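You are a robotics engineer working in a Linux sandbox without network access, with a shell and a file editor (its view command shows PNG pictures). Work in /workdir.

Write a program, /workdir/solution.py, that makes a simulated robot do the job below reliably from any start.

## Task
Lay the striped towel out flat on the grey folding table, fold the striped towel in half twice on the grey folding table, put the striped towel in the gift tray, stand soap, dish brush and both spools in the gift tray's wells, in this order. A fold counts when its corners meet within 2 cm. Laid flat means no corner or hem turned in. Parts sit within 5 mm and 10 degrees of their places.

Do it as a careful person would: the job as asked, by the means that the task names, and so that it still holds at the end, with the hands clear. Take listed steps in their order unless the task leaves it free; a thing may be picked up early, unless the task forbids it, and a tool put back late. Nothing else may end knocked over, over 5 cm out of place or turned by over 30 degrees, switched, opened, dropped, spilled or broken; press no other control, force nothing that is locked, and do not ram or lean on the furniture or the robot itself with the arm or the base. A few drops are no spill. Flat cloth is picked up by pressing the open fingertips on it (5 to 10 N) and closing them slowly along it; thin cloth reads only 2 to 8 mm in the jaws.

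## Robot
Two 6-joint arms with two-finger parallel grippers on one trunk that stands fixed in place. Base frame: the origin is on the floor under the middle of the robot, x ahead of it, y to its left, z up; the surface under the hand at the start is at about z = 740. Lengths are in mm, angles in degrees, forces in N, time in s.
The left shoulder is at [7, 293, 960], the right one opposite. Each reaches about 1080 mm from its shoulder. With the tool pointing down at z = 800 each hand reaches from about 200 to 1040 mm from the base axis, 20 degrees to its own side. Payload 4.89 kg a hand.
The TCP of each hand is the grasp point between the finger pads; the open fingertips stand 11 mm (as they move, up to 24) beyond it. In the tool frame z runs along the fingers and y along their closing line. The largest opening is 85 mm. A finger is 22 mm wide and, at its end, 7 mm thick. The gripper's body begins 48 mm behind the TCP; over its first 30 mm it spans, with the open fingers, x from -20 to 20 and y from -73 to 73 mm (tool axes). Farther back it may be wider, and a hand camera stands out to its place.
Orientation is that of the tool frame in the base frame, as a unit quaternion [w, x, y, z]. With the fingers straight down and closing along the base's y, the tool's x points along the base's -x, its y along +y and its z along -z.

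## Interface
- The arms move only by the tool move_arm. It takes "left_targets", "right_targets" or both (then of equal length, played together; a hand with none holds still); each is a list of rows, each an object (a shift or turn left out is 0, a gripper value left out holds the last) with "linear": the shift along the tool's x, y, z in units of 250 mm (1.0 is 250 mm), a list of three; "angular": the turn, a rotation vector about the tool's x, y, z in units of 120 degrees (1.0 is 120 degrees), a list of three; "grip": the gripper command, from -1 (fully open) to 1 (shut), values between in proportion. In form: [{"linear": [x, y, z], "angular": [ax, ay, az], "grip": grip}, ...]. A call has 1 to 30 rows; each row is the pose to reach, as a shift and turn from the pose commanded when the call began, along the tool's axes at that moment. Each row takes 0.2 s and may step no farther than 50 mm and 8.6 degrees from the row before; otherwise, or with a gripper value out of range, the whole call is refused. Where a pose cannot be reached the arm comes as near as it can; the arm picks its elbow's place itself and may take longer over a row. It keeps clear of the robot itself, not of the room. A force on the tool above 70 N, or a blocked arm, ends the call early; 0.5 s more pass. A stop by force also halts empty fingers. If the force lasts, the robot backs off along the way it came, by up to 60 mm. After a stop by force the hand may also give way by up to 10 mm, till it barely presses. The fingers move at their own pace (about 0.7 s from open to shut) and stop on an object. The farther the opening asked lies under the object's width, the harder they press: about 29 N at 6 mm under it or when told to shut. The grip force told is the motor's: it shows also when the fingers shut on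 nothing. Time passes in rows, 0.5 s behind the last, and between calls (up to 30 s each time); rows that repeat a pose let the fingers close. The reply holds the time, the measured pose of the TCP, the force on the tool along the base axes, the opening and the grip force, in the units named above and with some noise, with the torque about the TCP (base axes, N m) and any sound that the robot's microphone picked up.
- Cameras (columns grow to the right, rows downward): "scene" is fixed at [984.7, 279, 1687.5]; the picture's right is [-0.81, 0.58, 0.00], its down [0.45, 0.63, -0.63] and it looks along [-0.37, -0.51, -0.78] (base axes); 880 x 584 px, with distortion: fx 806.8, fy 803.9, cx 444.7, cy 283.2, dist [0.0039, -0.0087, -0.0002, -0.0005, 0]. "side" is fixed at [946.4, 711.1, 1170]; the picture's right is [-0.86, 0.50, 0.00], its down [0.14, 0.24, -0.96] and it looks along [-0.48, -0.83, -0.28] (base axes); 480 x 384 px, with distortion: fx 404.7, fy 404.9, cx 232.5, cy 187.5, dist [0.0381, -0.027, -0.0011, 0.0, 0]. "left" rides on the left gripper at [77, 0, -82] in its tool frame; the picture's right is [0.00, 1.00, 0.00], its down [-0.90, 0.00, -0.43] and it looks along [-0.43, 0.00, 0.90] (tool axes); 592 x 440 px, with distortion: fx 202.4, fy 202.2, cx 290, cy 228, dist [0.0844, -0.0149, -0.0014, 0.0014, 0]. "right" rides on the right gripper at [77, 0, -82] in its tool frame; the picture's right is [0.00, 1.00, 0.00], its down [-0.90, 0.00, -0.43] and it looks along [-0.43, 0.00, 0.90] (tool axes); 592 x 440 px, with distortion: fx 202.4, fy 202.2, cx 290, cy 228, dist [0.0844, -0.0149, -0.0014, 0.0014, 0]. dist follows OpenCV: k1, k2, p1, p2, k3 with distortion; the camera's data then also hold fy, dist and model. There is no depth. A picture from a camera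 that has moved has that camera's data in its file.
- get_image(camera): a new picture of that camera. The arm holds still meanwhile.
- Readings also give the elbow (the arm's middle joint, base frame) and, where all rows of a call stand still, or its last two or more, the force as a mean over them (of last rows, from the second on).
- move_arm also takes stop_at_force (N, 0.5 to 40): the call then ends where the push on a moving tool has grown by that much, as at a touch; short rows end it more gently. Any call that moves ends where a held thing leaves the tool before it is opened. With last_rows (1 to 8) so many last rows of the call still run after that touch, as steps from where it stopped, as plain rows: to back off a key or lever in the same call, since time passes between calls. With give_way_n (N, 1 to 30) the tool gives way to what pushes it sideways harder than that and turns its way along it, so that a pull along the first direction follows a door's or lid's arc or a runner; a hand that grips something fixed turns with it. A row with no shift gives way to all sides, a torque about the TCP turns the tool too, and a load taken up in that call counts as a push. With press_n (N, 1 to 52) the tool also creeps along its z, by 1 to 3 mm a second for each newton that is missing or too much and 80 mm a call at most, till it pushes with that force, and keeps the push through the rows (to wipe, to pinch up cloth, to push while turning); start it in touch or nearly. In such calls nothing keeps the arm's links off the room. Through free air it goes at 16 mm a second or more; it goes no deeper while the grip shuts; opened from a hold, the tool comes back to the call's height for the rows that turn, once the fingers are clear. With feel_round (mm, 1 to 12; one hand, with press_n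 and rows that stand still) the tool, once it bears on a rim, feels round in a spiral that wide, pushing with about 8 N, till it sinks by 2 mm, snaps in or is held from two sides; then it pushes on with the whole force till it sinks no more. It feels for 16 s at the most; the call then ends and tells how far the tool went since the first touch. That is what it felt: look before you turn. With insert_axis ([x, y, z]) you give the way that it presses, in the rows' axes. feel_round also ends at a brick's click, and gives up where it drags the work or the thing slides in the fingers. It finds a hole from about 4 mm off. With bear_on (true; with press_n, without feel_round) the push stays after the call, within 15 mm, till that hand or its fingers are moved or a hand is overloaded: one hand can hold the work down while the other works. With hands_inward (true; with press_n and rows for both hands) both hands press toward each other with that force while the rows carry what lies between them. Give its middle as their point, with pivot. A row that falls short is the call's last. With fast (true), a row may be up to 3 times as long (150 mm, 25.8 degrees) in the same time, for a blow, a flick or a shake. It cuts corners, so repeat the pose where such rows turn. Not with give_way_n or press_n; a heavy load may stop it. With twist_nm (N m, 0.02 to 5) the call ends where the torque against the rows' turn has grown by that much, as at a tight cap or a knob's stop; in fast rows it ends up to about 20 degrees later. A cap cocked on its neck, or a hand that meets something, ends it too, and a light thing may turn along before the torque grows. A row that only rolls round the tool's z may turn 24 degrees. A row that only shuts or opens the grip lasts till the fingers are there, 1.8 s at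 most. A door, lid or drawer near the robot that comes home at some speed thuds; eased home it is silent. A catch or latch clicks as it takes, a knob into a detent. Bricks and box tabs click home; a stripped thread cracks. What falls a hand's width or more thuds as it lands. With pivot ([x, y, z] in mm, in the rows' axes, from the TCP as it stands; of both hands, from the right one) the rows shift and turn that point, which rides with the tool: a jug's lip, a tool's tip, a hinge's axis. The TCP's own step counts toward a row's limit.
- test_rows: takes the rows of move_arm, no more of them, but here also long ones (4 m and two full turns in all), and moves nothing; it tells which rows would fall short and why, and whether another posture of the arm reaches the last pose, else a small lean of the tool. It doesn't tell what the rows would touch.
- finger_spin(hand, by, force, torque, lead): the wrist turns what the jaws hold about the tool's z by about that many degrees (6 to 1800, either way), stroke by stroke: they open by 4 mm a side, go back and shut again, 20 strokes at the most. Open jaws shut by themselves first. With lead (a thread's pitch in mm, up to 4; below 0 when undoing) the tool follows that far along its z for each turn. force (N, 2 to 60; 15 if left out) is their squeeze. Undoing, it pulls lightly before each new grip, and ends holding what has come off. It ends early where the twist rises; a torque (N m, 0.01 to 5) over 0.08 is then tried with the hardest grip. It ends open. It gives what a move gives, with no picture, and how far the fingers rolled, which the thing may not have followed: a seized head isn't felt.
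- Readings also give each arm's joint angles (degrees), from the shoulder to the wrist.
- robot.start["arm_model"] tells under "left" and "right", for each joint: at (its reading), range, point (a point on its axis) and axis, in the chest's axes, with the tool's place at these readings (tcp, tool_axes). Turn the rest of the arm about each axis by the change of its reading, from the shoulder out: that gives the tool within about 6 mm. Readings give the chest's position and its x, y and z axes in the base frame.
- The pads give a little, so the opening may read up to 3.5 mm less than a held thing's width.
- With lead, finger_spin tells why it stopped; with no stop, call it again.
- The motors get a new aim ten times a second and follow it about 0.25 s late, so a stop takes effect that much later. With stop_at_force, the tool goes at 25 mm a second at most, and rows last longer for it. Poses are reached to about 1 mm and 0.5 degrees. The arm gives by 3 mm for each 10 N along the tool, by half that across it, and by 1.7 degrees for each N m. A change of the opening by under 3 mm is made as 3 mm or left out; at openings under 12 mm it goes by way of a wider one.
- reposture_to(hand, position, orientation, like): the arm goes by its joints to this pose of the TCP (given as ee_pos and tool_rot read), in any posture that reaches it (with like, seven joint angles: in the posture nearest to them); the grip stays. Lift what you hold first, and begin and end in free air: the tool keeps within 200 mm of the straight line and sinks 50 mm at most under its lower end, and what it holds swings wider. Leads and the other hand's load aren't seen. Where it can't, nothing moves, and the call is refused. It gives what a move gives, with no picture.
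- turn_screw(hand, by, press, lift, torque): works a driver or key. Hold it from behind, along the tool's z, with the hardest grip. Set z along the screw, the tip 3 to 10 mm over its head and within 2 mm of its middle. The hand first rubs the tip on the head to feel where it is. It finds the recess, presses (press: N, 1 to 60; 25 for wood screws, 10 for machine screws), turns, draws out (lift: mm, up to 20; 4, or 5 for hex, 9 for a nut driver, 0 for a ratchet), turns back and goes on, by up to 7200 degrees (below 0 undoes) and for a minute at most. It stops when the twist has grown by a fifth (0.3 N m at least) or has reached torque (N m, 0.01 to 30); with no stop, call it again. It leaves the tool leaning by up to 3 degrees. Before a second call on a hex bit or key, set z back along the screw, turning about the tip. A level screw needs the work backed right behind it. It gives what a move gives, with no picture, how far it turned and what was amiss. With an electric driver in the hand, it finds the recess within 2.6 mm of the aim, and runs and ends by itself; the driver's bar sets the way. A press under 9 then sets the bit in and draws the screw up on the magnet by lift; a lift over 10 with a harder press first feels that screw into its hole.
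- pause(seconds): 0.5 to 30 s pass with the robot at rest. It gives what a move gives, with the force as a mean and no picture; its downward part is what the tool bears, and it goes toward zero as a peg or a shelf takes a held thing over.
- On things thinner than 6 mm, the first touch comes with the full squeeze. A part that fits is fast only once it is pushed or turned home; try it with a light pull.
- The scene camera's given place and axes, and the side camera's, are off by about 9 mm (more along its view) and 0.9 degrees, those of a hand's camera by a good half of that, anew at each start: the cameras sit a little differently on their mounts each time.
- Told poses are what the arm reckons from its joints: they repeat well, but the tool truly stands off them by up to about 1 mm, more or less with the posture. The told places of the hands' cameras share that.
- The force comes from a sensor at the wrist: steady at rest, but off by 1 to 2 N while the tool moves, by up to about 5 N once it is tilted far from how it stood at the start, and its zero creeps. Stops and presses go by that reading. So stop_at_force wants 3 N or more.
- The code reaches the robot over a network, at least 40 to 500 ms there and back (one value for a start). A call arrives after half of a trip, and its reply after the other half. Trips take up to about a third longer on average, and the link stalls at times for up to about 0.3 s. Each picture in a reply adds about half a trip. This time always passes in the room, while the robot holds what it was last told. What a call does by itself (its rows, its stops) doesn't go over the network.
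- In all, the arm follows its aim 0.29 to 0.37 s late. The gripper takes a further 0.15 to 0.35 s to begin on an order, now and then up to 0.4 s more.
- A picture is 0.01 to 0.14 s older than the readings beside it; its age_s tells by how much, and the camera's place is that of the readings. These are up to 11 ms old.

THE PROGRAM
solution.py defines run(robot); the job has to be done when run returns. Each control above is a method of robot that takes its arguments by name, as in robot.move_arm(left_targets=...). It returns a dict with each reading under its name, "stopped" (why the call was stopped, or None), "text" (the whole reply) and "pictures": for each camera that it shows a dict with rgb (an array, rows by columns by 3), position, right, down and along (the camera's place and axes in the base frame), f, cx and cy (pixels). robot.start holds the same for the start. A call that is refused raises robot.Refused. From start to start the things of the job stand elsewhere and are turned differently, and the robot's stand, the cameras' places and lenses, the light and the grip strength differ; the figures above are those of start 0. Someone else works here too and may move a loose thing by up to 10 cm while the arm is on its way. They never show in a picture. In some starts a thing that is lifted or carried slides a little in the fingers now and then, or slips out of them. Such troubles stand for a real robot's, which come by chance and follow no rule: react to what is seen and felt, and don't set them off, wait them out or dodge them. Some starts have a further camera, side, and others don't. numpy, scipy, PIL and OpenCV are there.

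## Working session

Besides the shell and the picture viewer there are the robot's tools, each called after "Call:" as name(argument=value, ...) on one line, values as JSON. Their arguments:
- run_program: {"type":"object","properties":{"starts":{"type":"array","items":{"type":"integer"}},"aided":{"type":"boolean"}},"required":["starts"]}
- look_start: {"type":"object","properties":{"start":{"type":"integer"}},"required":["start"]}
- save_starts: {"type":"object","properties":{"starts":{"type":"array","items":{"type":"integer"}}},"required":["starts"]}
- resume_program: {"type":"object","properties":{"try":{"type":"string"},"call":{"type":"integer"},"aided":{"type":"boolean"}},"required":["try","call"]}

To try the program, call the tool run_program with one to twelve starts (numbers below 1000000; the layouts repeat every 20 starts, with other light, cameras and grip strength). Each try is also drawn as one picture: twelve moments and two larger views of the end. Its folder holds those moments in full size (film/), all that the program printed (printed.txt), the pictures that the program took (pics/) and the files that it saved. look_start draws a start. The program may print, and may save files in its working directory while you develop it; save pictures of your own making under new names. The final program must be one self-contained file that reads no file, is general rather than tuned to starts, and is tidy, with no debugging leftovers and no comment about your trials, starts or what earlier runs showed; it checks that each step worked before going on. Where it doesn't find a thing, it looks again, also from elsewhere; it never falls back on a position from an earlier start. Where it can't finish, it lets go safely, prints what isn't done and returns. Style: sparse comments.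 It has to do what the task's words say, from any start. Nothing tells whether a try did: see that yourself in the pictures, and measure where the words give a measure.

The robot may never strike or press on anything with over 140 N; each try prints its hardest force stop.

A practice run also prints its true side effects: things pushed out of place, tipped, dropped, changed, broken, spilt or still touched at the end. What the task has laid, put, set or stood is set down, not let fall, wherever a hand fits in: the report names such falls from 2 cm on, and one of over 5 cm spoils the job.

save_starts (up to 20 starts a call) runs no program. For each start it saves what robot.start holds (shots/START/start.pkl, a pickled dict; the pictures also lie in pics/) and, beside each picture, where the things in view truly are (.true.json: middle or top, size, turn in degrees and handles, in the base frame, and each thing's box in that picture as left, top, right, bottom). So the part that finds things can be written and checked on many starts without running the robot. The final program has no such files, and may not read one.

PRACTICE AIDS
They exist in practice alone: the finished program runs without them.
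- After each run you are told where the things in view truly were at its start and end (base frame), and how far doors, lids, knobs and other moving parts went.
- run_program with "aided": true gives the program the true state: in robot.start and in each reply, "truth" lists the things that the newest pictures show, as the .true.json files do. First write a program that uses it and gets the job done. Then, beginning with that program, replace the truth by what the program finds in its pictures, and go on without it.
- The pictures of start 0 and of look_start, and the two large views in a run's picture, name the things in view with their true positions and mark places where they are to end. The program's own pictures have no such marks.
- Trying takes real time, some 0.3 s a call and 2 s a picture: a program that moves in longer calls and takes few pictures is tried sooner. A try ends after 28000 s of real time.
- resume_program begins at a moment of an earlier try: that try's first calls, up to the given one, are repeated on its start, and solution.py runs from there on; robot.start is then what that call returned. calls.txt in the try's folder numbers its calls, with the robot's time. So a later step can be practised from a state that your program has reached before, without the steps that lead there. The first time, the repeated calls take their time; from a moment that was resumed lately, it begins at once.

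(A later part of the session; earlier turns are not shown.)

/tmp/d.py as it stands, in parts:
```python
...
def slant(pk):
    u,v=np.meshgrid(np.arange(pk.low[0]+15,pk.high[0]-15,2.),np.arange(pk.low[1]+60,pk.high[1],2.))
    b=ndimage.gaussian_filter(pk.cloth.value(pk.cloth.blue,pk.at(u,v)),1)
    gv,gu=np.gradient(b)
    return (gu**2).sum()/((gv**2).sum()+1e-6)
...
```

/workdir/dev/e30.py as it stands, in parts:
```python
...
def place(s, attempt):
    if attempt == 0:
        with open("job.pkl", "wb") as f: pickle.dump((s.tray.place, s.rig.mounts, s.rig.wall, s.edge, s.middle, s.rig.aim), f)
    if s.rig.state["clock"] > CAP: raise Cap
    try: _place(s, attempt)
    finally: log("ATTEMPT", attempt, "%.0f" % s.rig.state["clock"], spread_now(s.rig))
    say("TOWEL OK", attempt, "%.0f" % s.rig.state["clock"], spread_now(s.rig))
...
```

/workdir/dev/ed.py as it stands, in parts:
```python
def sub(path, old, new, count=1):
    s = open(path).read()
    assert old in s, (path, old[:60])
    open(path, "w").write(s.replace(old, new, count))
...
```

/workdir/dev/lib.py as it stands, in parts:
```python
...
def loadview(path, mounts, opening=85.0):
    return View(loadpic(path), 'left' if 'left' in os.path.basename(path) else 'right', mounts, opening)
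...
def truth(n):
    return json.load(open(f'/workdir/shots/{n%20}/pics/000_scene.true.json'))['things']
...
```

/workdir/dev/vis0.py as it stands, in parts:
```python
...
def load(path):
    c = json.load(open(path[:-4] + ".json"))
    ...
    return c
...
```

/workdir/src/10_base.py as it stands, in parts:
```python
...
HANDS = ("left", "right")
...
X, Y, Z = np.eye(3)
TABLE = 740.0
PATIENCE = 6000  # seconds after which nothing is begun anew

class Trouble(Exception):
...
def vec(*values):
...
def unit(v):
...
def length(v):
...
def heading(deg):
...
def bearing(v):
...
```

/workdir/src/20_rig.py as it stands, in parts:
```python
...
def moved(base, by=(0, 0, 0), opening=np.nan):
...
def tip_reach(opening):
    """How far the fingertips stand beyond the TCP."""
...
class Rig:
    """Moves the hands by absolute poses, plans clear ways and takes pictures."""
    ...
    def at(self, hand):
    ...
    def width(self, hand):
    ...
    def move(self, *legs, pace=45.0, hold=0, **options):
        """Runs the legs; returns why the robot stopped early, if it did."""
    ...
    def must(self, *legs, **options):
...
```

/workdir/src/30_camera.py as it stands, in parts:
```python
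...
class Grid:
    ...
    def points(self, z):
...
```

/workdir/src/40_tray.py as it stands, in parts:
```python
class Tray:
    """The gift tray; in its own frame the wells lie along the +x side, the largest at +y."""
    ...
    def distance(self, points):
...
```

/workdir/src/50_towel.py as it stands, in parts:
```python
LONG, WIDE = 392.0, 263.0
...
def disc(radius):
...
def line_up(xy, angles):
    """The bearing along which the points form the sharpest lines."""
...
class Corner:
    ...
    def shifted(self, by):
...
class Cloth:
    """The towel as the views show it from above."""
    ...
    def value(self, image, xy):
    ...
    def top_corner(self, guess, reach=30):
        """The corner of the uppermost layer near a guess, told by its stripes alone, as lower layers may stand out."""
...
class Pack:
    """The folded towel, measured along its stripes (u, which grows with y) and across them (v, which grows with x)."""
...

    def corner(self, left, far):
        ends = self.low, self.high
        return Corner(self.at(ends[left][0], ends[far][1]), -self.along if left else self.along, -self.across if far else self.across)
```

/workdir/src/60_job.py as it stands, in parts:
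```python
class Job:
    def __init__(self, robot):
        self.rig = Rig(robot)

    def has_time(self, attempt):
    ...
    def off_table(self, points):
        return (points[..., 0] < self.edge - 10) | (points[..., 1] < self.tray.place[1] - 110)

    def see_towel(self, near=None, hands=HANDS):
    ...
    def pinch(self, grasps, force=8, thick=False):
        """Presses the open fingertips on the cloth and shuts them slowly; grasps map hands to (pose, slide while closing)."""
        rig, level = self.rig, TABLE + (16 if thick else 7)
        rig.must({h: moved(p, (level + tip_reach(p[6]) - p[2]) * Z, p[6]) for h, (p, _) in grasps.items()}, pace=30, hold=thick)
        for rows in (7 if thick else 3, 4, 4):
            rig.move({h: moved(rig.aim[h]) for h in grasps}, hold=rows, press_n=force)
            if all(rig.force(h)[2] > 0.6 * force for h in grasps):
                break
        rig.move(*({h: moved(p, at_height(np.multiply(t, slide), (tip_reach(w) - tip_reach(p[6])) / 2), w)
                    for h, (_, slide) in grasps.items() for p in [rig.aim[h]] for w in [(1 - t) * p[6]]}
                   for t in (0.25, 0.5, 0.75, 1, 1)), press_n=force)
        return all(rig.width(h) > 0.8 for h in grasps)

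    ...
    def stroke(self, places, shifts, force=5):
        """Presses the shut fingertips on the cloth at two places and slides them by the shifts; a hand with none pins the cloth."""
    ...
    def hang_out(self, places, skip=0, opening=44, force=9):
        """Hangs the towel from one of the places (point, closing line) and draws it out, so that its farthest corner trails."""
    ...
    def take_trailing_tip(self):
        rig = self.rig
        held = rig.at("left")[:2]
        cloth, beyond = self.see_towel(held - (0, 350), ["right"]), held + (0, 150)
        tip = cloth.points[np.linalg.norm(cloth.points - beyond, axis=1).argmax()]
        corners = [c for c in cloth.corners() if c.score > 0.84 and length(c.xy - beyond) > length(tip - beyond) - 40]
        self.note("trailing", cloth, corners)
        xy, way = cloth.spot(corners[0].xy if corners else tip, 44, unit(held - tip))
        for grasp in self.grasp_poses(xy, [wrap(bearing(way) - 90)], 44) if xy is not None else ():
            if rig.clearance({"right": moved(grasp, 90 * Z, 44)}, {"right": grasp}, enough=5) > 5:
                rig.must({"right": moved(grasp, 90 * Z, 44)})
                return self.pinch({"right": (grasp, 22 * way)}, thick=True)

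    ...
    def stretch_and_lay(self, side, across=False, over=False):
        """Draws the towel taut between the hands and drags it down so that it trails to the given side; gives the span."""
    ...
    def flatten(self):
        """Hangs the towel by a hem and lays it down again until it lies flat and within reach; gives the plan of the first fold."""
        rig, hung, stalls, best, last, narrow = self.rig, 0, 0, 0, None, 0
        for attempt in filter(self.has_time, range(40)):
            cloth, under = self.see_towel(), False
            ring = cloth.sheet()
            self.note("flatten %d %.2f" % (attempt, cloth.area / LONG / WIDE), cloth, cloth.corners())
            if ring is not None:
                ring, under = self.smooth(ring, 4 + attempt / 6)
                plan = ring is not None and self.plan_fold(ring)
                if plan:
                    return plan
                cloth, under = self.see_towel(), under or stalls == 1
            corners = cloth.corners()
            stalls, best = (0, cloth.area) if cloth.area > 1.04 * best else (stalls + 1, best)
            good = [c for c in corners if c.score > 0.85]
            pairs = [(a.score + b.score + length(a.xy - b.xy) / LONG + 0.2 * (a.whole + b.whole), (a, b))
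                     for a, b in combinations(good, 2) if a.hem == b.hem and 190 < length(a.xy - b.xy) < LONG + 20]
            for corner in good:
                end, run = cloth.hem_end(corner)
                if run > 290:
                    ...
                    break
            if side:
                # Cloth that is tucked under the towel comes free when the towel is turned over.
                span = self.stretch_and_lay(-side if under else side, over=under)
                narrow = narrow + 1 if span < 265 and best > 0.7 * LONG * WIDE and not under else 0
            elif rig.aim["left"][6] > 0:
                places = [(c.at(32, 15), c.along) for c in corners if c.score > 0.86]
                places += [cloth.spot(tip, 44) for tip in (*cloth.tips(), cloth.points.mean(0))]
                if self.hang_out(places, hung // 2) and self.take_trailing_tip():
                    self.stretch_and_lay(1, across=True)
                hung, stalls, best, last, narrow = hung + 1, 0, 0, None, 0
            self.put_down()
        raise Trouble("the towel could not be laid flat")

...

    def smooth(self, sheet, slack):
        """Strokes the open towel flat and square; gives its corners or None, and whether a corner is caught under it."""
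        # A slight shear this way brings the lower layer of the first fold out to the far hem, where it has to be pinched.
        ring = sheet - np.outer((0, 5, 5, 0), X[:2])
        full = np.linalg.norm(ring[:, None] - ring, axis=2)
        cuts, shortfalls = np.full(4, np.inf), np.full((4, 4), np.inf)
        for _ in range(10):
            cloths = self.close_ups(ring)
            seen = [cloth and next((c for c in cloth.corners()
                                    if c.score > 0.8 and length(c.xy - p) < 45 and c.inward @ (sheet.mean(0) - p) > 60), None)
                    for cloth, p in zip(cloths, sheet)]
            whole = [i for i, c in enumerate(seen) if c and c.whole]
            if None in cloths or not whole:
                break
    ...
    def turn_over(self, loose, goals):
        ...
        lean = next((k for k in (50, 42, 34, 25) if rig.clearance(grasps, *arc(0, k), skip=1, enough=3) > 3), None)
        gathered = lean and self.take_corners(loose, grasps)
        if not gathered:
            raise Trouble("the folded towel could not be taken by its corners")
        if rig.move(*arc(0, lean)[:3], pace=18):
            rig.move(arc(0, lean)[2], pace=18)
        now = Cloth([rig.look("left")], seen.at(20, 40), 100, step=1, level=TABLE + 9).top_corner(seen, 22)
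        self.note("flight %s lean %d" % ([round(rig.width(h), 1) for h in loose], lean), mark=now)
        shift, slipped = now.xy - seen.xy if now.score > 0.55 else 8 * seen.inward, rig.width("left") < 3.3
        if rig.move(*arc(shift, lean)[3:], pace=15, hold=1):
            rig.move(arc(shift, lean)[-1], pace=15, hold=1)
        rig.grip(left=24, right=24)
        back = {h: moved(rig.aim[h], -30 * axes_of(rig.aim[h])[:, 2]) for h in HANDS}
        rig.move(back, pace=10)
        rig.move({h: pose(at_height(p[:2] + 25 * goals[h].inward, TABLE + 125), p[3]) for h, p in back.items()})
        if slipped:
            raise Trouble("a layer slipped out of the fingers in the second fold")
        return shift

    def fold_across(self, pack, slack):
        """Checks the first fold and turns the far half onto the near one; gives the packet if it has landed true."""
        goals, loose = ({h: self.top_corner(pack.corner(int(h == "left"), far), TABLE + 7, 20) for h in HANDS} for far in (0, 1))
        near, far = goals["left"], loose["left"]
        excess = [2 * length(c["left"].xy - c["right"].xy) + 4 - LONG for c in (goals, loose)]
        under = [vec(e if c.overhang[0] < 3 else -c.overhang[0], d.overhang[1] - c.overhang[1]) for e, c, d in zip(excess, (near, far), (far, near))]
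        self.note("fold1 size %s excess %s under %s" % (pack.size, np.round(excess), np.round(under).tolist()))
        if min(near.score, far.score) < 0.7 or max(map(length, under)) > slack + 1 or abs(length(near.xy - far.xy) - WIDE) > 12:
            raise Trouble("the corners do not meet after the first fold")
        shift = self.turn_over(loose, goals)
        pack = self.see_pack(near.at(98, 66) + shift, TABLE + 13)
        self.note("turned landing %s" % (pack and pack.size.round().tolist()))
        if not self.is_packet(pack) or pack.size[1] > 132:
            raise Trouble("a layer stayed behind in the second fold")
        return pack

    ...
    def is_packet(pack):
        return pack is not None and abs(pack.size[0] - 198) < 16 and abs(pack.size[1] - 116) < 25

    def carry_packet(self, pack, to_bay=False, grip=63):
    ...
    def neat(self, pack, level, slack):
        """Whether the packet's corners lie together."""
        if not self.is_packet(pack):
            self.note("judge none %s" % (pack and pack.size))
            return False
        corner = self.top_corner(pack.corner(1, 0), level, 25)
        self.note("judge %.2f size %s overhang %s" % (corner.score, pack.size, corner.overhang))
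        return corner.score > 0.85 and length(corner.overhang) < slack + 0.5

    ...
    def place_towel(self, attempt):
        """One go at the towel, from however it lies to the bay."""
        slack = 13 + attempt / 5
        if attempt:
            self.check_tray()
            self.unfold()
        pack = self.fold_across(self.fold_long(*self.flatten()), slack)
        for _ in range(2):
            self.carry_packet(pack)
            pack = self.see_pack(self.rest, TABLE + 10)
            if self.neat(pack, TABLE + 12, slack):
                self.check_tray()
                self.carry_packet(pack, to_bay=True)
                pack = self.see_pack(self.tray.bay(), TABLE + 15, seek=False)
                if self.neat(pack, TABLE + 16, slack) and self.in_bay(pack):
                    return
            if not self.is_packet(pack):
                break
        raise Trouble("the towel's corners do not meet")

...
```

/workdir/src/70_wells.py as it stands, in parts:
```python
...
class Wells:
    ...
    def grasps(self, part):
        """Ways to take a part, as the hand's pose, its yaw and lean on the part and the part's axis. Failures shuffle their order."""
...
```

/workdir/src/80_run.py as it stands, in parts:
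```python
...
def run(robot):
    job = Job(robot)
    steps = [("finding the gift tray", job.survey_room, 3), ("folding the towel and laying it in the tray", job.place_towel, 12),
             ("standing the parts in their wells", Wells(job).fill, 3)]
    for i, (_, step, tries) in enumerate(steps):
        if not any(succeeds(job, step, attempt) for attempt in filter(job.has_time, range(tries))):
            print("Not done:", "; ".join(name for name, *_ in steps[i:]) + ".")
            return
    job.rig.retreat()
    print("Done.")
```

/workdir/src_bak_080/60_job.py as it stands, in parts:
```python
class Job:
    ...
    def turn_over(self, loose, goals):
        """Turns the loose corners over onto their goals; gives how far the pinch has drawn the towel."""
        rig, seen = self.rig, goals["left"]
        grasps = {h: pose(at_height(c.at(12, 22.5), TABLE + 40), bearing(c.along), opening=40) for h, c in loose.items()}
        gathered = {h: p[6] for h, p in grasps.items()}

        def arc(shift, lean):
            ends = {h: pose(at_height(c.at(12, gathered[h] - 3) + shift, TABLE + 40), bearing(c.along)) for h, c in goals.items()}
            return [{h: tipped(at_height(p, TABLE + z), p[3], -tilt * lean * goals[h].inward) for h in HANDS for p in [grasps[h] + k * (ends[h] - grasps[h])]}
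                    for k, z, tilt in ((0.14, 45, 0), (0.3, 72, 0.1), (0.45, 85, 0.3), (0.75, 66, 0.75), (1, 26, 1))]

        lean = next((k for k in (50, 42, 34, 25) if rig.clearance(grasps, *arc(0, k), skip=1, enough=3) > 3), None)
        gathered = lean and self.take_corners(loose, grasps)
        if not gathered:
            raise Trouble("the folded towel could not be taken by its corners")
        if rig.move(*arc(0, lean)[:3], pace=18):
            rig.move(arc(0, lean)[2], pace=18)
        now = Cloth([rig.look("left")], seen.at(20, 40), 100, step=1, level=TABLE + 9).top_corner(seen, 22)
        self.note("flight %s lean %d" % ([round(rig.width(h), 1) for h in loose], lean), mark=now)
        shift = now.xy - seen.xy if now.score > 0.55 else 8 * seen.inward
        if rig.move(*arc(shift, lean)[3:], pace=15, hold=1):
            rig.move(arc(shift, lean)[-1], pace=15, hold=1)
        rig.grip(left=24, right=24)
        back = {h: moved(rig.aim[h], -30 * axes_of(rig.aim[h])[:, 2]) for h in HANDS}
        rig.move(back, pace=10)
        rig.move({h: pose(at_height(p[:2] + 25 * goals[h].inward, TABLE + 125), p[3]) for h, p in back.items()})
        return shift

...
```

```bash
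cd /workdir; cat > /tmp/e.py <<'E'
exec(open('/workdir/dev/lib.py').read())
S=pickle.load(open('/tmp/seq.pkl','rb')); M={h:np.zeros(6) for h in HANDS}
P={q[0]:q for q in S['117']}
for n in (543,556,568,676,688,820,832,937,949,818,830,0,616,628,733,745,879,891,992,1004):
    if not n: print('under'); continue
    n,f,p,a,t=P[n]; corner=p[:2]+(24.5,0); al=vec(0,-1 if 'left' in f else 1); inw=vec(1 if p[0]<600 else -1,0)
    c=Cloth([loadview(f,M)],corner,100,None,1,TABLE+2)
    cut=min(c.points-corner,key=length); L=length(cut)
    xy=c.grid.xy(np.argwhere(c.lines)); ang=line_up(xy,range(70,110,2)); al=heading(ang)*np.sign(al[1])
    near=c.points[np.linalg.norm(c.points-corner-cut,axis=1)<25]
    b=cv2.GaussianBlur(np.float32(c.blue),(0,0),1.5)
    inner=near[c.value(cv2.erode(np.uint8(c.mask),disc(4)),near)>0.5]
    gu=c.value(b,inner+al)-c.value(b,inner-al); gv=c.value(b,inner+inw)-c.value(b,inner-inw)
    print(n,cut.round(),len(near),'%.2f'%((gu**2).sum()/(gv**2).sum()))
E
python3 /tmp/e.py; sed -n 345,368p src/60_job.py; cat dev/ed.py; grep -n "pinch(" src/*.py; grep -n "off_table" src/*.py
```

```text
543 [-20. -38.] 888 1.72
556 [0. 0.] 1332 0.07
568 [-25. -29.] 966 0.52
676 [-16. -31.] 948 2.62
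688 [-10. -18.] 950 0.23
820 [-18. -38.] 961 1.84
832 [-13. -28.] 916 1.36
937 [-13. -25.] 927 0.81
949 [-11. -11.] 859 0.04
818 [25. 10.] 849 0.73
830 [37. 17.] 869 1.29
under
616 [ 11. -22.] 926 0.29
628 [ 15. -18.] 920 0.16
733 [ 21. -44.] 858 0.28
745 [ 24. -30.] 890 0.26
879 [ 11. -16.] 905 0.28
891 [ 12. -14.] 911 0.28
992 [ 14. -27.] 716 0.44
1004 [ 16. -19.] 837 0.63
                    for cloth, p in zip(cloths, sheet)]
            whole = [i for i, c in enumerate(seen) if c and c.whole]
            if None in cloths or not whole:
                break
            sheet = sheet + np.median([seen[i].xy - sheet[i] for i in whole], axis=0)
            ring = np.array([c.xy if i in whole else p for i, (c, p) in enumerate(zip(seen, sheet))])
            short = np.triu(full - np.linalg.norm(ring[:, None] - ring, axis=2)) - 3 * np.isfinite(shortfalls)
            self.note("smooth %s whole %s" % (short[np.triu_indices(4, 1)].round(), whole))
            inner = ring + 12 * np.array([unit(sheet.mean(0) - p) for p in ring])
            if len(whole) < 4:
                gaps = {i: min(cloths[i].points - ring[i], key=length, default=vec(99, 0)) for i in set(range(4)) - set(whole)}
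                i, cut = max(gaps.items(), key=lambda g: length(g[1]))
                self.note("flap %d %s" % (i, cut))
                if length(cut) > min(50, 0.75 * cuts[i] - 1):
                    return None, cuts[i] < np.inf
                cuts[i] = length(cut)
                way = unit(cut + (inner[i] - ring[i]) / 2)
                flap = (2 * length(cut) + 8) * way
                done = self.stroke([ring[i] + flap, ring[i] + 240 * unit(way + unit(inner[i] - ring[i]))], [-flap - 4 * way, vec(0, 0)], 4)
            elif short.max() > slack:
                pair = np.unravel_index(short.argmax(), short.shape)
                if short.max() > 0.8 * shortfalls[pair]:
                    return None, short.max() > 6
                shortfalls[pair] = short.max()
def sub(path, old, new, count=1):
    s = open(path).read()
    assert old in s, (path, old[:60])
    open(path, "w").write(s.replace(old, new, count))
def cut(path, start, end, new):
    s = open(path).read()
    i = s.index(start); j = s.index(end, i) if end else len(s)
    open(path, "w").write(s[:i] + new + s[j:])
R, T, J, W, D = ("/workdir/" + p for p in ("src/20_rig.py", "src/50_towel.py", "src/60_job.py", "src/70_wells.py", "dev/debug.py"))
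src/60_job.py:93:    def pinch(self, grasps, force=8, thick=False):
src/60_job.py:106:    def unpinch(self, ways, opening):
src/60_job.py:158:        if not self.pinch({"left": (grasp, (0, 0))}, force, thick=True):
src/60_job.py:177:                return self.pinch({"right": (grasp, 22 * way)}, thick=True)
src/60_job.py:202:        if not self.pinch({h: (grasps[h], opening / 2 * places[i][1]) for h, i in zip(HANDS, order)}, thick=not ends[1].score):
src/60_job.py:305:            held = self.pinch({"right": (first, (0, 0))}, 6, thick=True)
src/60_job.py:311:                    if self.pinch({"left": (second, (0, 0))}, 7, thick=True):
src/60_job.py:423:        if self.pinch({h: (p, (0, 0)) for h, p in hold.items()}):
src/60_job.py:446:            self.pinch({h: (p, (p[6] / 2 - draw) * corners[h].inward) for h, p in grasps.items()}, force, thick=True)
src/60_job.py:453:            self.unpinch(thin, opening)
src/60_job.py:527:        if self.pinch({h: (p, opening / 2 * inward) for h, p in hold.items()}, thick=True):
src/60_job.py:530:                self.unpinch({h: toward for h in HANDS}, grip - 4)
src/60_job.py:68:    def off_table(self, points):
src/60_job.py:83:            cloth = Cloth(views, self.middle - (0, 35), vec(380, 495), self.off_table)
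src/60_job.py:385:            cloth = view and Cloth([view], near, 220, self.off_table, 1, level)
src/60_job.py:437:        corner = Cloth([view], guess.at(20, 40), 100, self.off_table, 1, level).top_corner(guess, reach)
```

```bash
cd /workdir; cat > /tmp/ed1.py <<'E'
exec(open('/workdir/dev/ed.py').read())
sub(J,'''        return (points[..., 0] < self.edge - 10) | (points[..., 1] < self.tray.place[1] - 110)
''','''        """Where the towel cannot lie: beyond the table's edge, and round the tray, where the parts stand."""
        beside = points[..., 1] - self.tray.place[1]
        return (points[..., 0] < self.edge - 10) | (beside < -125) | ((beside < 90) & (self.tray.distance(points) > 8))
''')
sub(J,"        self.rig = Rig(robot)\n","        self.rig, self.hung = Rig(robot), 0\n")
sub(J,'''        rig.must({h: moved(p, (level + tip_reach(p[6]) - p[2]) * Z, p[6]) for h, (p, _) in grasps.items()}, pace=30, hold=thick)
''','''        low = {h: moved(p, (level + tip_reach(p[6]) - p[2]) * Z, p[6]) for h, (p, _) in grasps.items()}
        if thick:
            rig.move(low, pace=30, hold=1, stop_at_force=15)
        else:
            rig.must(low, pace=30)
''')
sub(J,'''{"right": grasp}, enough=5) > 5:''','''{"right": grasp}, enough=15) > 15:''')
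sub(J,"rig, hung, stalls, best, last, narrow = self.rig, 0, 0, 0, None, 0","rig, stalls, best, last, narrow = self.rig, 0, 0, None, 0")
sub(J,"self.smooth(ring, 4 + attempt / 6)","self.smooth(ring, 4 + attempt / 6, 2 * (attempt > 7))")
sub(J,'''                if self.hang_out(places, hung // 2) and self.take_trailing_tip():
                    self.stretch_and_lay(1, across=True)
                hung, stalls, best, last, narrow = hung + 1, 0, 0, None, 0
''','''                self.hung, stalls, best, last, narrow = self.hung + 1, 0, 0, None, 0
                if self.hang_out(places, (self.hung - 1) // 2) and self.take_trailing_tip():
                    self.stretch_and_lay(1, across=True)
''')
sub(J,'''                if plan:
                    return plan''','''                if plan:
                    self.hung = 0
                    return plan''')
sub(J,"def smooth(self, sheet, slack):","def smooth(self, sheet, slack, retries):")
sub(J,"np.outer((0, 5, 5, 0), X[:2])","np.outer((0, 8, 8, 0), X[:2])")
sub(J,"cuts, shortfalls = np.full(4, np.inf), np.full((4, 4), np.inf)","cuts, vain, shortfalls = np.full(4, np.inf), np.zeros(4, int), np.full((4, 4), np.inf)")
sub(J,'''                if length(cut) > min(50, 0.75 * cuts[i] - 1):
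''','''                vain[i] += length(cut) > 0.75 * cuts[i] - 1
                if length(cut) > 50 or vain[i] > retries:
''')
sub(J,"way = unit(cut + (inner[i] - ring[i]) / 2)","way = heading(bearing(cut + (inner[i] - ring[i]) / 2) + (0, 25, -25)[vain[i]])")
sub(J,'''                done = self.stroke([ring[i] + flap, ring[i] + 240 * unit(way + unit(inner[i] - ring[i]))], [-flap - 4 * way, vec(0, 0)], 4)
''','''                pin = ring[i] + 240 * unit(way + unit(inner[i] - ring[i]))
                done = self.stroke([ring[i] + flap, pin], [-flap - 4 * way, vec(0, 0)], 4 + vain[i].item())
''')
sub(J,'''        shift, slipped = now.xy - seen.xy if now.score > 0.55 else 8 * seen.inward, rig.width("left") < 3.3
''','''        shift = now.xy - seen.xy if now.score > 0.55 else 8 * seen.inward
''')
sub(J,'''        if slipped:
            raise Trouble("a layer slipped out of the fingers in the second fold")
''','')
sub(J,'''        if min(near.score, far.score) < 0.7 or max(map(length, under)) > slack + 1 or abs(length(near.xy - far.xy) - WIDE) > 12:
''','''        # What is off along the hems stays hidden inside the packet, so it is judged here, and more strictly.
        apart = max(max(length(u), abs(u[0] - 0.5) + 7) for u in under)
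        if min(near.score, far.score) < 0.7 or apart > slack + 1 or abs(length(near.xy - far.xy) - WIDE) > 12:
''')
sub(J,"abs(pack.size[1] - 116) < 25\n","abs(pack.size[1] - 116) < 25 and pack.slant() < 0.1\n")
sub(J,"corner = self.top_corner(pack.corner(1, 0), level, 25)","corner = self.top_corner(pack.corner(1, 0).shifted(10 * pack.across), level, 18)")
sub(J,"return corner.score > 0.85 and length","return corner.score > 0.85 - (slack - SLACK) / 30 and length")
sub(J,"slack = 13 + attempt / 5",'slack = SLACK + self.rig.state["clock"] / 3000')
sub('/workdir/src/10_base.py',"PATIENCE =","SLACK = 13  # mm by which the towel's corners may be seen apart; the rest of the 20 is kept for what does not show\nPATIENCE =")
sub('/workdir/src/80_run.py',"job.place_towel, 12)","job.place_towel, 30)")
sub(T,'''    def corner(self, left, far):''','''    def slant(self):
        """How much the stripes of the inner half run askew, as they do on a layer that has fallen back."""
        u, v = np.meshgrid(np.arange(self.low[0] + 15, self.high[0] - 15, 2), np.arange(self.low[1] + 60, self.high[1], 2))
        across, along = np.gradient(ndimage.gaussian_filter(self.cloth.value(self.cloth.blue, self.at(u, v)), 1))
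        return (along ** 2).sum() / ((across ** 2).sum() + 1e-6)

    def corner(self, left, far):''')
E
python3 /tmp/ed1.py; cat > /tmp/j2.py <<'E'
exec(open('/workdir/dev/lib.py').read())
S=pickle.load(open('/tmp/seq.pkl','rb')); M={h:np.zeros(6) for h in HANDS}
for s,P in S.items():
    T=truth(int(s)); tr=[t for t in T if t['name']=='gift tray' and 'centre' in t][0]
    job=Job.__new__(Job); job.tray=Tray(*tr['centre'][:2],0); job.edge=200
    for k,(n,f,p,a,t) in enumerate(P):
        if k and n>30 and 1033<p[2]<1044 and abs(a[1])<0.1 and k+1<len(P):
            bay=p[1]<-200
            if not (911<P[k+1][2][2]<921 or (bay and n-P[k-1][0]>8)): continue
            c=Cloth([loadview(f,M)],p[:2]+(42,0),220,job.off_table,1,TABLE+10+5*bay)
            if c.area<4000: continue
            pk=Pack(c); o=''
            if 911<P[k+1][2][2]<921:
                v=loadview(P[k+1][1],M)
                for g,r in ((pk.corner(1,0),25),(pk.corner(1,0).shifted(10*pk.across),18)):
                    co=Cloth([v],g.at(20,40),100,job.off_table,1,TABLE+12+4*bay).top_corner(g,r); o+=' | %.2f %s'%(co.score,co.overhang.round())
            print(s,n,'bay' if bay else 'tab',pk.size.round(),Job.is_packet(pk),'%.2f'%pk.slant(),o,flush=True)
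E
python3 /tmp/j2.py
```

```text
102 1301 tab [190. 121.] True 0.00  | 0.96 [ 1. 14.] | 0.95 [ 1. 14.]
102 1320 bay [194. 132.] True 0.01  | 0.86 [ 5. 19.] | 0.86 [ 5. 19.]
102 1336 tab [199. 123.] True 0.00  | 0.87 [ 5. 19.] | 0.87 [ 5. 19.]
102 3074 tab [195. 115.] True 0.00  | 0.96 [-0. 13.] | 0.96 [-0. 13.]
102 3093 bay [198. 115.] True 0.00  | 0.93 [-1. 21.] | 0.93 [-1. 21.]
102 3110 tab [198. 116.] True 0.00  | 0.94 [-0. 14.] | 0.94 [-0. 14.]
102 3129 bay [196. 113.] True 0.00  | 0.94 [-0. 14.] | 0.94 [-0. 13.]
103 262 tab [211. 133.] True 0.01  | 0.58 [-1.  4.] | 0.83 [-0. 28.]
103 279 tab [212. 126.] True 0.01  | 0.83 [  0. -30.] | 0.63 [-1.  5.]
103 549 tab [202. 120.] True 0.01  | 0.94 [-0. 11.] | 0.94 [-0. 11.]
103 568 bay [203. 119.] True 0.01  | 0.89 [-0.  9.] | 0.88 [-0.  9.]
104 578 tab [202. 115.] True 0.03  | 0.82 [30.  3.] | 0.82 [30.  3.]
104 595 tab [205. 121.] True 0.03  | 0.79 [30.  4.] | 0.75 [30.  3.]
104 808 tab [186. 110.] True 0.00  | 0.93 [ 4. 11.] | 0.93 [ 4. 11.]
104 826 bay [185. 125.] True 0.00  | 0.90 [ 4. 20.] | 0.90 [ 4. 20.]
104 843 tab [190. 111.] True 0.01  | 0.88 [ 5. 21.] | 0.89 [ 5. 22.]
104 1141 tab [189. 127.] True 0.02  | 0.76 [ 0. 26.] | 0.76 [ 0. 26.]
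104 1158 tab [189. 114.] True 0.01  | 0.74 [25. 25.] | 0.74 [30. 25.]
104 1927 tab [191. 118.] True 0.01  | 0.97 [-1. 12.] | 0.97 [-1. 12.]
104 1945 bay [195. 116.] True 0.01  | 0.96 [-2. 13.] | 0.96 [-2. 13.]
110 243 tab [193. 122.] True 0.01  | 0.68 [25. 19.] | 0.67 [23. 19.]
110 261 tab [196. 126.] True 0.01  | 0.81 [ 4. 20.] | 0.84 [ 3. 21.]
110 645 tab [197. 123.] True 0.01  | 0.64 [0. 5.] | 0.63 [0. 5.]
110 663 tab [200. 111.] True 0.01  | 0.61 [6. 9.] | 0.61 [6. 9.]
110 1547 tab [195. 112.] True 0.01  | 0.83 [ 7. 10.] | 0.83 [ 6. 10.]
110 1564 tab [196. 116.] True 0.00  | 0.76 [ 4. 13.] | 0.76 [ 4. 13.]
110 2102 tab [201. 121.] True 0.01  | 0.61 [  5. -18.] | 0.96 [-1. 21.]
110 2118 tab [200. 116.] True 0.01  | 0.72 [  5. -24.] | 0.95 [-1. 24.]
110 3284 tab [194. 120.] True 0.01  | 0.84 [ 0. 11.] | 0.84 [ 1. 11.]
110 3301 tab [196. 119.] True 0.01  | 0.90 [-1. 13.] | 0.91 [-1. 13.]
112 801 tab [199. 120.] True 0.01  | 0.77 [-0.  9.] | 0.77 [0. 9.]
112 818 tab [197. 118.] True 0.01  | 0.74 [30.  9.] | 0.68 [25. 10.]
112 836 bay [197. 106.] True 0.01  | 0.84 [ 0. 10.] | 0.83 [ 1. 10.]
113 603 tab [194. 114.] True 0.00  | 0.87 [-0. 11.] | 0.88 [-1. 11.]
113 622 bay [195. 133.] True 0.01  | 0.86 [-0. 23.] | 0.87 [ 0. 23.]
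113 1931 tab [196. 119.] True 0.00  | 0.71 [26. 10.] | 0.69 [20. 10.]
113 1948 tab [196. 116.] True 0.00  | 0.74 [22. 10.] | 0.74 [22. 10.]
113 2309 tab [195. 123.] True 0.01  | 0.91 [1. 9.] | 0.91 [2. 9.]
113 2328 bay [195. 120.] True 0.00  | 0.96 [-1. 10.] | 0.96 [-1. 10.]
114 205 tab [208. 131.] True 0.01  | 0.87 [-0. 24.] | 0.87 [-0. 24.]
114 222 tab [210. 132.] True 0.00  | 0.90 [-1. 30.] | 0.91 [-1. 30.]
114 829 tab [200. 124.] True 0.01  | 0.68 [ 5. 16.] | 0.76 [ 1. 17.]
114 845 tab [200. 119.] True 0.01  | 0.81 [ 1. 13.] | 0.81 [ 1. 13.]
114 1034 tab [198. 117.] True 0.00  | 0.71 [-1. 10.] | 0.71 [-1. 10.]
114 1051 tab [199. 124.] True 0.01  | 0.68 [-1. 12.] | 0.68 [-1. 12.]
114 2285 tab [197. 136.] False 0.27  | 0.90 [ 3. -0.] | 0.89 [4. 0.]
114 2303 bay [202. 125.] False 0.27  | 0.81 [1. 2.] | 0.81 [1. 2.]
114 2319 tab [205. 126.] False 0.28  | 0.84 [7. 4.] | 0.84 [7. 4.]
114 2664 tab [196. 118.] True 0.00  | 0.88 [1. 9.] | 0.87 [1. 9.]
114 2682 bay [198. 122.] True 0.01  | 0.88 [ 1. 10.] | 0.89 [ 0. 10.]
115 724 tab [191. 123.] True 0.00  | 0.97 [-1. 11.] | 0.97 [-1. 11.]
115 740 tab [192. 123.] True 0.01  | 0.97 [-1. 11.] | 0.97 [-1. 11.]
115 759 bay [191. 120.] True 0.00  | 0.97 [-1. 11.] | 0.97 [-1. 11.]
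116 277 tab [195. 121.] True 0.01  | 0.97 [-1.  9.] | 0.97 [-1.  9.]
116 298 bay [195. 119.] True 0.01  | 0.97 [-1.  9.] | 0.97 [-1.  9.]
117 207 tab [187. 114.] True 0.00  | 0.94 [ 1. 11.] | 0.94 [ 1. 11.]
117 227 bay [189. 125.] True 0.00  | 0.79 [  3. -30.] | 0.95 [-1. 26.]
117 245 tab [189. 112.] True 0.00  | 0.94 [-1. 23.] | 0.94 [-1. 23.]
118 430 tab [193. 105.] True 0.01  | 0.72 [ 3. 19.] | 0.71 [ 4. 19.]
118 447 tab [193. 109.] True 0.02  | 0.66 [15. 21.] | 0.66 [16. 21.]
118 850 tab [190. 116.] True 0.00  | 0.96 [-0. 11.] | 0.96 [-0. 11.]
118 868 bay [191. 128.] True 0.00 
118 1376 tab [194. 121.] True 0.00  | 0.86 [ 6. 14.] | 0.85 [ 7. 14.]
118 1393 tab [195. 125.] True 0.01  | 0.81 [ 4. 19.] | 0.81 [ 5. 20.]
118 1732 tab [194. 109.] True 0.00  | 0.96 [-1. 10.] | 0.95 [-1. 10.]
118 1752 bay [196. 115.] True 0.00 
118 1954 tab [189. 102.] True 0.00  | 0.97 [ 0. -1.] | 0.97 [ 0. -1.]
118 1974 bay [189. 107.] True 0.01 
118 2192 tab [190. 131.] True 0.00  | 0.93 [-1. 29.] | 0.93 [ 0. 29.]
118 2208 tab [196. 119.] True 0.01  | 0.87 [ 1. -4.] | 0.87 [ 0. -4.]
118 2226 bay [194. 122.] True 0.01 
119 463 tab [195. 114.] True 0.01  | 0.82 [  0. -28.] | 0.65 [ 0. 10.]
119 480 tab [199. 114.] True 0.00  | 0.66 [ 4. 10.] | 0.67 [ 4. 10.]
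119 1339 tab [203. 123.] True 0.01  | 0.84 [ 2. 11.] | 0.84 [ 2. 11.]
119 1355 tab [202. 124.] True 0.01  | 0.86 [ 0. 11.] | 0.86 [ 0. 11.]
119 1374 bay [201. 126.] True 0.01  | 0.88 [-0. 23.] | 0.88 [ 0. 23.]
119 1864 tab [195. 117.] True 0.00  | 0.92 [1. 9.] | 0.93 [1. 9.]
119 1882 bay [195. 121.] True 0.01  | 0.97 [-0. 11.] | 0.97 [ 0. 11.]
```

```bash
cd /workdir; for b in 072 076 080; do echo "=== $b"; awk '/def (carry_packet|stow)\(/{p=1} p&&/def put_down/{p=0} p' src_bak_$b/60_job.py | head -34| cut -c1-190; done; ls runs | cut -d_ -f1 | uniq -c | tail -16 | tr '\n' ' '; grep -h "stow drag" runs/083*/log.txt | cut -c1-40 | awk '{print $3,$4,$5,$6,$7}' | sort | uniq -c; ls dev/e2*.py dev/e3*.py
```

```text
=== 072
    def stow(self, pack, grip=63):
        """Takes the packet by its last crease, with one finger of each hand on it and one beside it, and lays it in the bay."""
        rig, opening, inward, toward = self.rig, grip + 10, -pack.across, self.tray.turn[:2, 0]
        hold = {h: pose(at_height(pack.at(u, pack.low[1] + 133 - grip + opening / 2), TABLE + 40), bearing(-inward) - 90 * SIDE[h], opening=opening)
                for h, u in (("left", pack.high[0] - 22), ("right", pack.low[0] + 24))}
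        held = {h: moved(p, at_height(opening / 2 * inward, 0)) for h, p in hold.items()}
        for back, lean in product((136, 116), (0, 12, 24, -12)):
            # The hems trail over the tray's rim, which keeps them from being tucked under.
            path = self.lay_path(held, self.tray.bay() + (69 - grip) * toward, toward, 139 - grip, 0, 0, Tray.FLOOR)
            path = [{h: moved(p, 30 * Z) for h, p in path[0].items()}] + [{h: moved(p, at_height(-b * toward, rise)) + pose(0 * Z, 0, k * lean * toward, 0) for h, p in path[-1].items()}
                                                   for b, rise, k in ((back, 126, 1), (back, 66, 1), (86, 44, 0.8), (36, 14, 0.3), (0, 0, 0))]
            if rig.clearance(hold, *path, skip=1, enough=0) > 0 and rig.clearance({"left": moved(path[1]["left"], 15 * X)}, skip=1) > -np.inf:
                break
        else:
            raise Trouble("the towel cannot be carried to the tray from where it lies")
        self.note("stow drag %d lean %d" % (back, lean))
        rig.travel(**{h: moved(p, 50 * Z, opening) for h, p in hold.items()})
        if self.pinch({h: (p, opening / 2 * inward) for h, p in hold.items()}, thick=True):
            self.note("stow pinched")
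            if not (rig.move(path[0], pace=25, hold=3) or rig.move(*path[1:3], pace=30, hold=3) or rig.move(*path[3:], pace=22)):
                rig.move({h: moved(rig.aim[h]) for h in HANDS}, hold=5, press_n=6)
                self.note("stow down")
                rig.move(*({h: moved(rig.aim[h], at_height(w / 2 * toward, tip_reach(w) - tip_reach(0)), w) for h in HANDS}
                           for w in np.linspace(16, grip - 4, 4)), press_n=6)
                rig.move({h: moved(rig.aim[h], 90 * Z) for h in HANDS})
        self.put_down()

=== 076
    def carry_packet(self, pack, to_bay=False, grip=63):
        """Takes the packet by its last crease, one finger on it and one beside it, so that its hems hang straight, and lays it down."""
        rig, opening, inward = self.rig, grip + 10, -pack.across
        place, toward, floor = ((self.tray.bay(), self.tray.turn[:2, 0], Tray.FLOOR) if to_bay else
                                (vec(max(590, self.edge + 190), self.middle[1]), X[:2], TABLE))
        spots = {h: pack.at(pack.low[0] + pack.size[0] / 2 + 76 * SIDE[h], pack.low[1] + 133 - grip + opening / 2) for h in HANDS}
        hold = {h: pose(at_height(p, TABLE + 40), bearing(-inward) - 90 * SIDE[h], opening=opening) for h, p in spots.items()}
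        held = {h: moved(p, at_height(opening / 2 * inward, 0)) for h, p in hold.items()}
        for back, lean in product((136, 116), (0, 12, 24, -12)):
            # The hems trail over the tray's rim, which keeps them from being tucked under.
            path = self.lay_path(held, place + (69 - grip) * toward, toward, 139 - grip, 0, 0, floor)
            path = [{h: moved(p, 30 * Z) for h, p in path[0].items()}] + [{h: moved(p, at_height(-b * toward, rise)) + pose(0 * Z, 0, k * lean * toward, 0) for h, p in path[-1].items()}
                                                   for b, rise, k in ((back, 126, 1), (back, 66, 1), (86, 44, 0.8), (36, 14, 0.3), (0, 0, 0))]
            if rig.clearance(hold, *path, skip=1, enough=0) > 0 and rig.clearance({"left": moved(path[1]["left"], 15 * X)}, skip=1) > -np.inf:
                break
        else:
            raise Trouble("the towel cannot be carried from where it lies")
        self.note("stow drag %d lean %d" % (back, lean))
        rig.travel(**{h: moved(p, 50 * Z, opening) for h, p in hold.items()})
        if self.pinch({h: (p, opening / 2 * inward) for h, p in hold.items()}, thick=True):
            self.note("stow pinched")
            if not (rig.move(path[0], pace=25, hold=3) or rig.move(*path[1:3], pace=30, hold=3) or rig.move(*path[3:], pace=22)):
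                rig.move({h: moved(rig.aim[h]) for h in HANDS}, hold=5, press_n=6)
                self.note("stow down")
                rig.move(*({h: moved(rig.aim[h], at_height(w / 2 * toward, tip_reach(w) - tip_reach(0)), w) for h in HANDS}
                           for w in np.linspace(16, grip - 4, 4)), press_n=6)
                rig.move({h: moved(rig.aim[h], 90 * Z) for h in HANDS})
        self.put_down()

=== 080
    def carry_packet(self, pack, to_bay=False, grip=63):
        """Takes the packet by its last crease, one finger on it and one beside it, so that its hems hang straight, and lays it down."""
        place, toward, floor = (self.tray.bay(), self.tray.turn[:2, 0], Tray.FLOOR) if to_bay else (self.rest, X[:2], TABLE)
        rig, opening, inward = self.rig, grip + 10, -pack.across
        spots = {h: pack.at(pack.low[0] + pack.size[0] / 2 + 76 * SIDE[h], pack.low[1] + 133 - grip + opening / 2) for h in HANDS}
        hold = {h: pose(at_height(p, TABLE + 40), bearing(-inward) - 90 * SIDE[h], opening=opening) for h, p in spots.items()}
        held = {h: moved(p, at_height(opening / 2 * inward, 0)) for h, p in hold.items()}
        for back, lean in product((136, 116), (0, 12, 24, -12)):
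            # The hems trail over the tray's rim, which keeps them from being tucked under.
            path = self.lay_path(held, place + (69 - grip) * toward, toward, 139 - grip, 0, 0, floor)
            path = [{h: moved(p, 30 * Z) for h, p in path[0].items()}] + [{h: moved(p, at_height(-b * toward, rise)) + pose(0 * Z, 0, k * lean * toward, 0) for h, p in path[-1].items()}
                                                   for b, rise, k in ((back, 126, 1), (back, 66, 1), (86, 44, 0.8), (36, 14, 0.3), (0, 0, 0))]
            if rig.clearance(hold, *path, skip=1, enough=0) > 0 and rig.clearance({"left": moved(path[1]["left"], 15 * X)}, skip=1) > -np.inf:
                break
        else:
            raise Trouble("the towel cannot be carried from where it lies")
        self.note("stow drag %d lean %d" % (back, lean))
        rig.travel(**{h: moved(p, 50 * Z, opening) for h, p in hold.items()})
        if self.pinch({h: (p, opening / 2 * inward) for h, p in hold.items()}, thick=True):
            self.note("stow pinched")
            if not (rig.move(path[0], pace=25, hold=3) or rig.move(*path[1:3], pace=30, hold=3) or rig.move(*path[3:], pace=22)):
                self.unpinch({h: toward for h in HANDS}, grip - 4)
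                rig.move({h: moved(rig.aim[h], 90 * Z) for h in HANDS})
        self.put_down()

      1 069       1 070       1 071      12 072       1 073       1 074       1 075      12 076       1 077      12 078       1 079       1 080      12 081      12 082      12 083      12 084      20 stow drag 136 lean 0
dev/e2.py
dev/e20.py
dev/e21.py
dev/e22.py
dev/e23.py
dev/e24.py
dev/e25.py
dev/e26.py
dev/e27.py
dev/e28.py
dev/e29.py
dev/e3.py
dev/e30.py
```

```bash
cd /workdir; python3 dev/f5.py 079 080 081 082 2>/dev/null | cut -c1-150 | grep -B1 "bay" | head -70; grep -A16 "stow drag" runs/083_start267/log.txt | cut -c1-230 | tail -19
```

```text
  [308.8|3.2s] {} None l p[571.7 161.6 832.7] y0 l[0. 0.] f[-0.1  0.2  0.3] w85.2 r p[ 399.2 -329.1 1020.6] y0 l[0. 0.] f[-0.1  0.  -0.2] w84.8
--
TOWEL 312s stow drag 136 lean 0 [[510, 166, 742], [516, 163, 741], [524, 170, 749], [508, 169, 751]] open 0.25 top 766.0 mid [575.  75. 746.] sides [ 7. 13. 16. 10.] diag [16. 14.]
  [316.3|3.3s] {} None l p[615.8 149.3 830.4] y-90 l[0. 0.] f[ 0.3  0.2 -0.4] w73.2 r p[615.9  -2.4 830.7] y90 l[0. 0.] f[ 0.1 -0.1 -0.3] w72.8
  [317.8|1.4s] {'pace': 30, 'hold': True} None l p[615.6 149.  771.3] y-90 l[0. 0.] f[-0.4  0.1  0.7] w73.2 r p[614.6  -2.1 771.2] y90 l[0. 0.] f[-0.1 -0.2  0. ] w72.8
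  [320.3|7.3s] {'hold': 7, 'press_n': 8} None l p[615.9 149.2 758.3] y-90 l[ 0. -0.] f[-1.2  1.1  7.3] w74.0 r p[615.7  -2.6 756.7] y90 l[0. 0.] f[-1.  -0.7  8.1] w74.0
  [323.1|16.4s] {'press_n': 8} None l p[580.5 149.5 767.5] y-90 l[-0.  0.] f[ 1.7 -0.6 12.2] w8.0 r p[580.5  -1.8 765.9] y90 l[-1. -0.] f[ 2.8  0.4 13.4] w6.5
TOWEL 323s stow pinched [[509, 169, 744], [515, 165, 741], [521, 172, 749], [506, 171, 752]] open 0.16 top 780.0 mid [560.  76. 750.] sides [ 8. 12. 15.  9.] diag [13. 15.]
  [325.9|15.9s] {'pace': 25, 'hold': 3} None l p[578.  149.5 908.2] y-90 l[0. 0.] f[-0.8  0.   0. ] w7.2 r p[577.1  -2.4 906.5] y90 l[0. 0.] f[ 0.3  0.8 -1.1] w6.0
  [331.0|24.1s] {'pace': 30, 'hold': 3} None l p[ 327.6 -235.5  845.7] y-90 l[0. 0.] f[-0.2  0.5  0.6] w7.2 r p[ 327.2 -387.   846.4] y90 l[0. 0.] f[ 0.8 -0.4 -0.6] w6.0
  [333.5|13.3s] {'pace': 22} None l p[ 463.4 -235.4  779.1] y-90 l[0. 0.] f[-0.8  0.7  0.3] w7.2 r p[ 464.1 -386.6  780.3] y90 l[0. 0.] f[ 0.4  0.3 -0.4] w6.0
  [335.6|8.7s] {'hold': 5, 'press_n': 6} None l p[ 463.6 -234.9  772.7] y-90 l[-0.  0.] f[-1.1  0.9  6.8] w7.2 r p[ 464.2 -387.   771.6] y90 l[ 0. -0.] f[ 0.3 -0.2  7.3] w6.0
  [337.2|7.5s] {'press_n': 6} None l p[ 493.  -234.9  767.5] y-90 l[0. 0.] f[-1.8  0.   4. ] w59.5 r p[ 492.6 -386.8  766.2] y90 l[ 0. -0.] f[-1.2 -0.2  2.7] w59.5
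  [338.7|5.3s] {} None l p[ 492.5 -234.5  856.1] y-90 l[0. 0.] f[-0.2  0.5  0.6] w59.2 r p[ 492.4 -387.1  855.6] y90 l[ 0. -0.] f[-0.8  0.2 -0.5] w59.2
  [339.8|0.7s] {} None l p[ 493.3 -234.9  856.2] y-90 l[0. 0.] f[-0.3  0.7  0.3] w59.2 r p[ 492.5 -387.1  854.7] y90 l[ 0. -0.] f[-0.7  0.1 -0.1] w59.2
  [340.9|0.8s] {} None l p[ 492.7 -235.8  869.2] y-90 l[0. 0.] f[0.4 0.4 0. ] w59.2 r p[ 492.7 -387.3  869.3] y90 l[0. 0.] f[-0.2  0.6 -0.7] w59.2
  [345.0|3.7s] {} None l p[ 400.5  421.1 1017.9] y0 l[0. 0.] f[-0.3  0.1 -0.3] w59.2 r p[ 491.6 -310.5  960.5] y0 l[0. 0.] f[ 0.6 -0.6 -0.7] w85.2
  look right 38 w85
  [347.3|1.4s] {} None r p[ 450.9 -220.6  837. ] y0 l[0. 0.] f[-0.4  0.1  0.4] w85.2
```

```bash
cd /workdir; python3 - <<'E'
import re,glob,numpy as np
for d in sorted(glob.glob('runs/0[678]*_start*')):
    try: L=open(d+'/log.txt').read().split('\n')
    except: continue
    R=[]
    for l in L:
        m=re.match(r'TOWEL (.*?) ?(\[\[\d+, -?\d+, \d+\].*?\]\]) open',l)
        if m: R.append((m[1],np.array(eval(m[2])),None))
        m=re.search(r"'press_n': 8\} None l .* w([\d.]+) r .* w([\d.]+)",l)
        if m and R: R[-1]=(R[-1][0],R[-1][1],(m[1],m[2]))
    for i,(t,C,w) in enumerate(R):
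        if 'stow drag' in t:
            nxt=[r for r in R[i+1:i+6] if 'stow' not in r[0] or 'stowed' in r[0]]
            if not nxt: continue
            D=nxt[0][1]; o=np.argsort(C[:,2])
            if np.ptp(C[:,0])<25 and D[:,1].mean()<-100:
                print(d[5:],t.split('drag')[1],w,'y',int(D[:,1].mean()),(C[o,0]-C[o[0],0]).tolist(),'->',(D[o,0]-D[o[0],0]).tolist(),'z',(D[o,2]-740).tolist(), 'dspread',np.ptp(D[:,0])-np.ptp(C[:,0]))
E
```

```text
065_start51  25 lean 0 ('7.8', '3.1') y -165 [0, -2, -3, 17] -> [0, -2, -2, 19] z [8, 11, 14, 22] dspread 1
069_start51  25 lean 0 ('6.5', '8.1') y -176 [0, -3, -4, 12] -> [0, -25, -23, -9] z [6, 8, 16, 19] dspread 9
072_start91  136 lean 0 ('6.5', '10.0') y -167 [0, -4, -1, 4] -> [0, 0, 0, 13] z [6, 7, 15, 19] dspread 5
076_start200  136 lean 0 ('8.9', '8.9') y -215 [0, -8, -10, 2] -> [0, -10, -12, 1] z [6, 12, 11, 15] dspread 1
076_start200  136 lean 0 ('9.1', '7.9') y -216 [0, -3, -4, 8] -> [0, -1, -2, 11] z [6, 7, 12, 17] dspread 1
076_start201  136 lean 0 ('9.7', '10.5') y -168 [0, -2, -2, 11] -> [0, -1, -2, 10] z [6, 10, 11, 13] dspread -1
076_start204  136 lean 0 ('6.4', '8.0') y -170 [0, 15, -1, 0] -> [0, 13, -1, 0] z [6, 12, 13, 16] dspread -2
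076_start206  136 lean 0 ('8.7', '5.1') y -162 [0, -6, -4, 6] -> [0, -2, -1, 11] z [6, 9, 20, 20] dspread 1
076_start211  136 lean 0 ('9.5', '9.2') y -168 [0, -4, 16, 3] -> [0, -2, 17, 4] z [6, 12, 24, 22] dspread -1
078_start214  136 lean 0 ('9.6', '8.8') y -167 [0, -1, -1, 13] -> [0, -1, -1, 11] z [7, 11, 13, 14] dspread -2
078_start215  136 lean 0 ('9.2', '10.4') y -170 [0, -2, -4, 9] -> [0, -1, -3, 9] z [6, 7, 12, 13] dspread -1
078_start217  136 lean 0 ('7.3', '6.7') y -163 [0, -16, 1, -1] -> [0, -16, -1, -4] z [6, 10, 10, 17] dspread -1
078_start220  136 lean 0 ('7.9', '19.9') y -219 [0, 0, -19, -5] -> [0, 8, -8, 5] z [6, 10, 9, 14] dspread -3
078_start222  136 lean 0 ('8.7', '6.5') y -224 [0, 4, 19, -2] -> [0, -1, 11, -2] z [8, 12, 12, 11] dspread -8
078_start223  136 lean 0 ('9.0', '8.3') y -163 [0, 0, -2, 3] -> [0, 1, -1, 15] z [6, 8, 8, 15] dspread 11
083_start260  136 lean 0 ('6.8', '6.8') y -214 [0, -3, -2, 5] -> [0, 0, 0, 0] z [6, 12, 15, 18] dspread -8
083_start261  136 lean 0 ('10.1', '6.8') y -170 [0, -3, -3, 11] -> [0, -1, -1, 13] z [6, 8, 10, 12] dspread 0
083_start265  136 lean 0 ('9.7', '7.7') y -165 [0, 0, 1, 10] -> [0, 0, 1, 12] z [6, 7, 10, 17] dspread 2
083_start266  136 lean 0 ('8.5', '9.9') y -166 [0, -3, 7, -1] -> [0, -1, 15, 1] z [6, 7, 15, 18] dspread 6
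083_start267  136 lean 0 ('8.0', '6.5') y -215 [0, -6, 8, -8] -> [0, -8, 6, -9] z [6, 9, 14, 15] dspread -1
083_start268  136 lean 0 ('8.4', '5.9') y -166 [0, -2, 12, -1] -> [0, -2, 15, -1] z [8, 10, 19, 23] dspread 3
083_start271  136 lean 0 ('7.7', '7.7') y -165 [0, -1, -3, 11] -> [0, -9, -12, 3] z [6, 8, 9, 13] dspread 1
```

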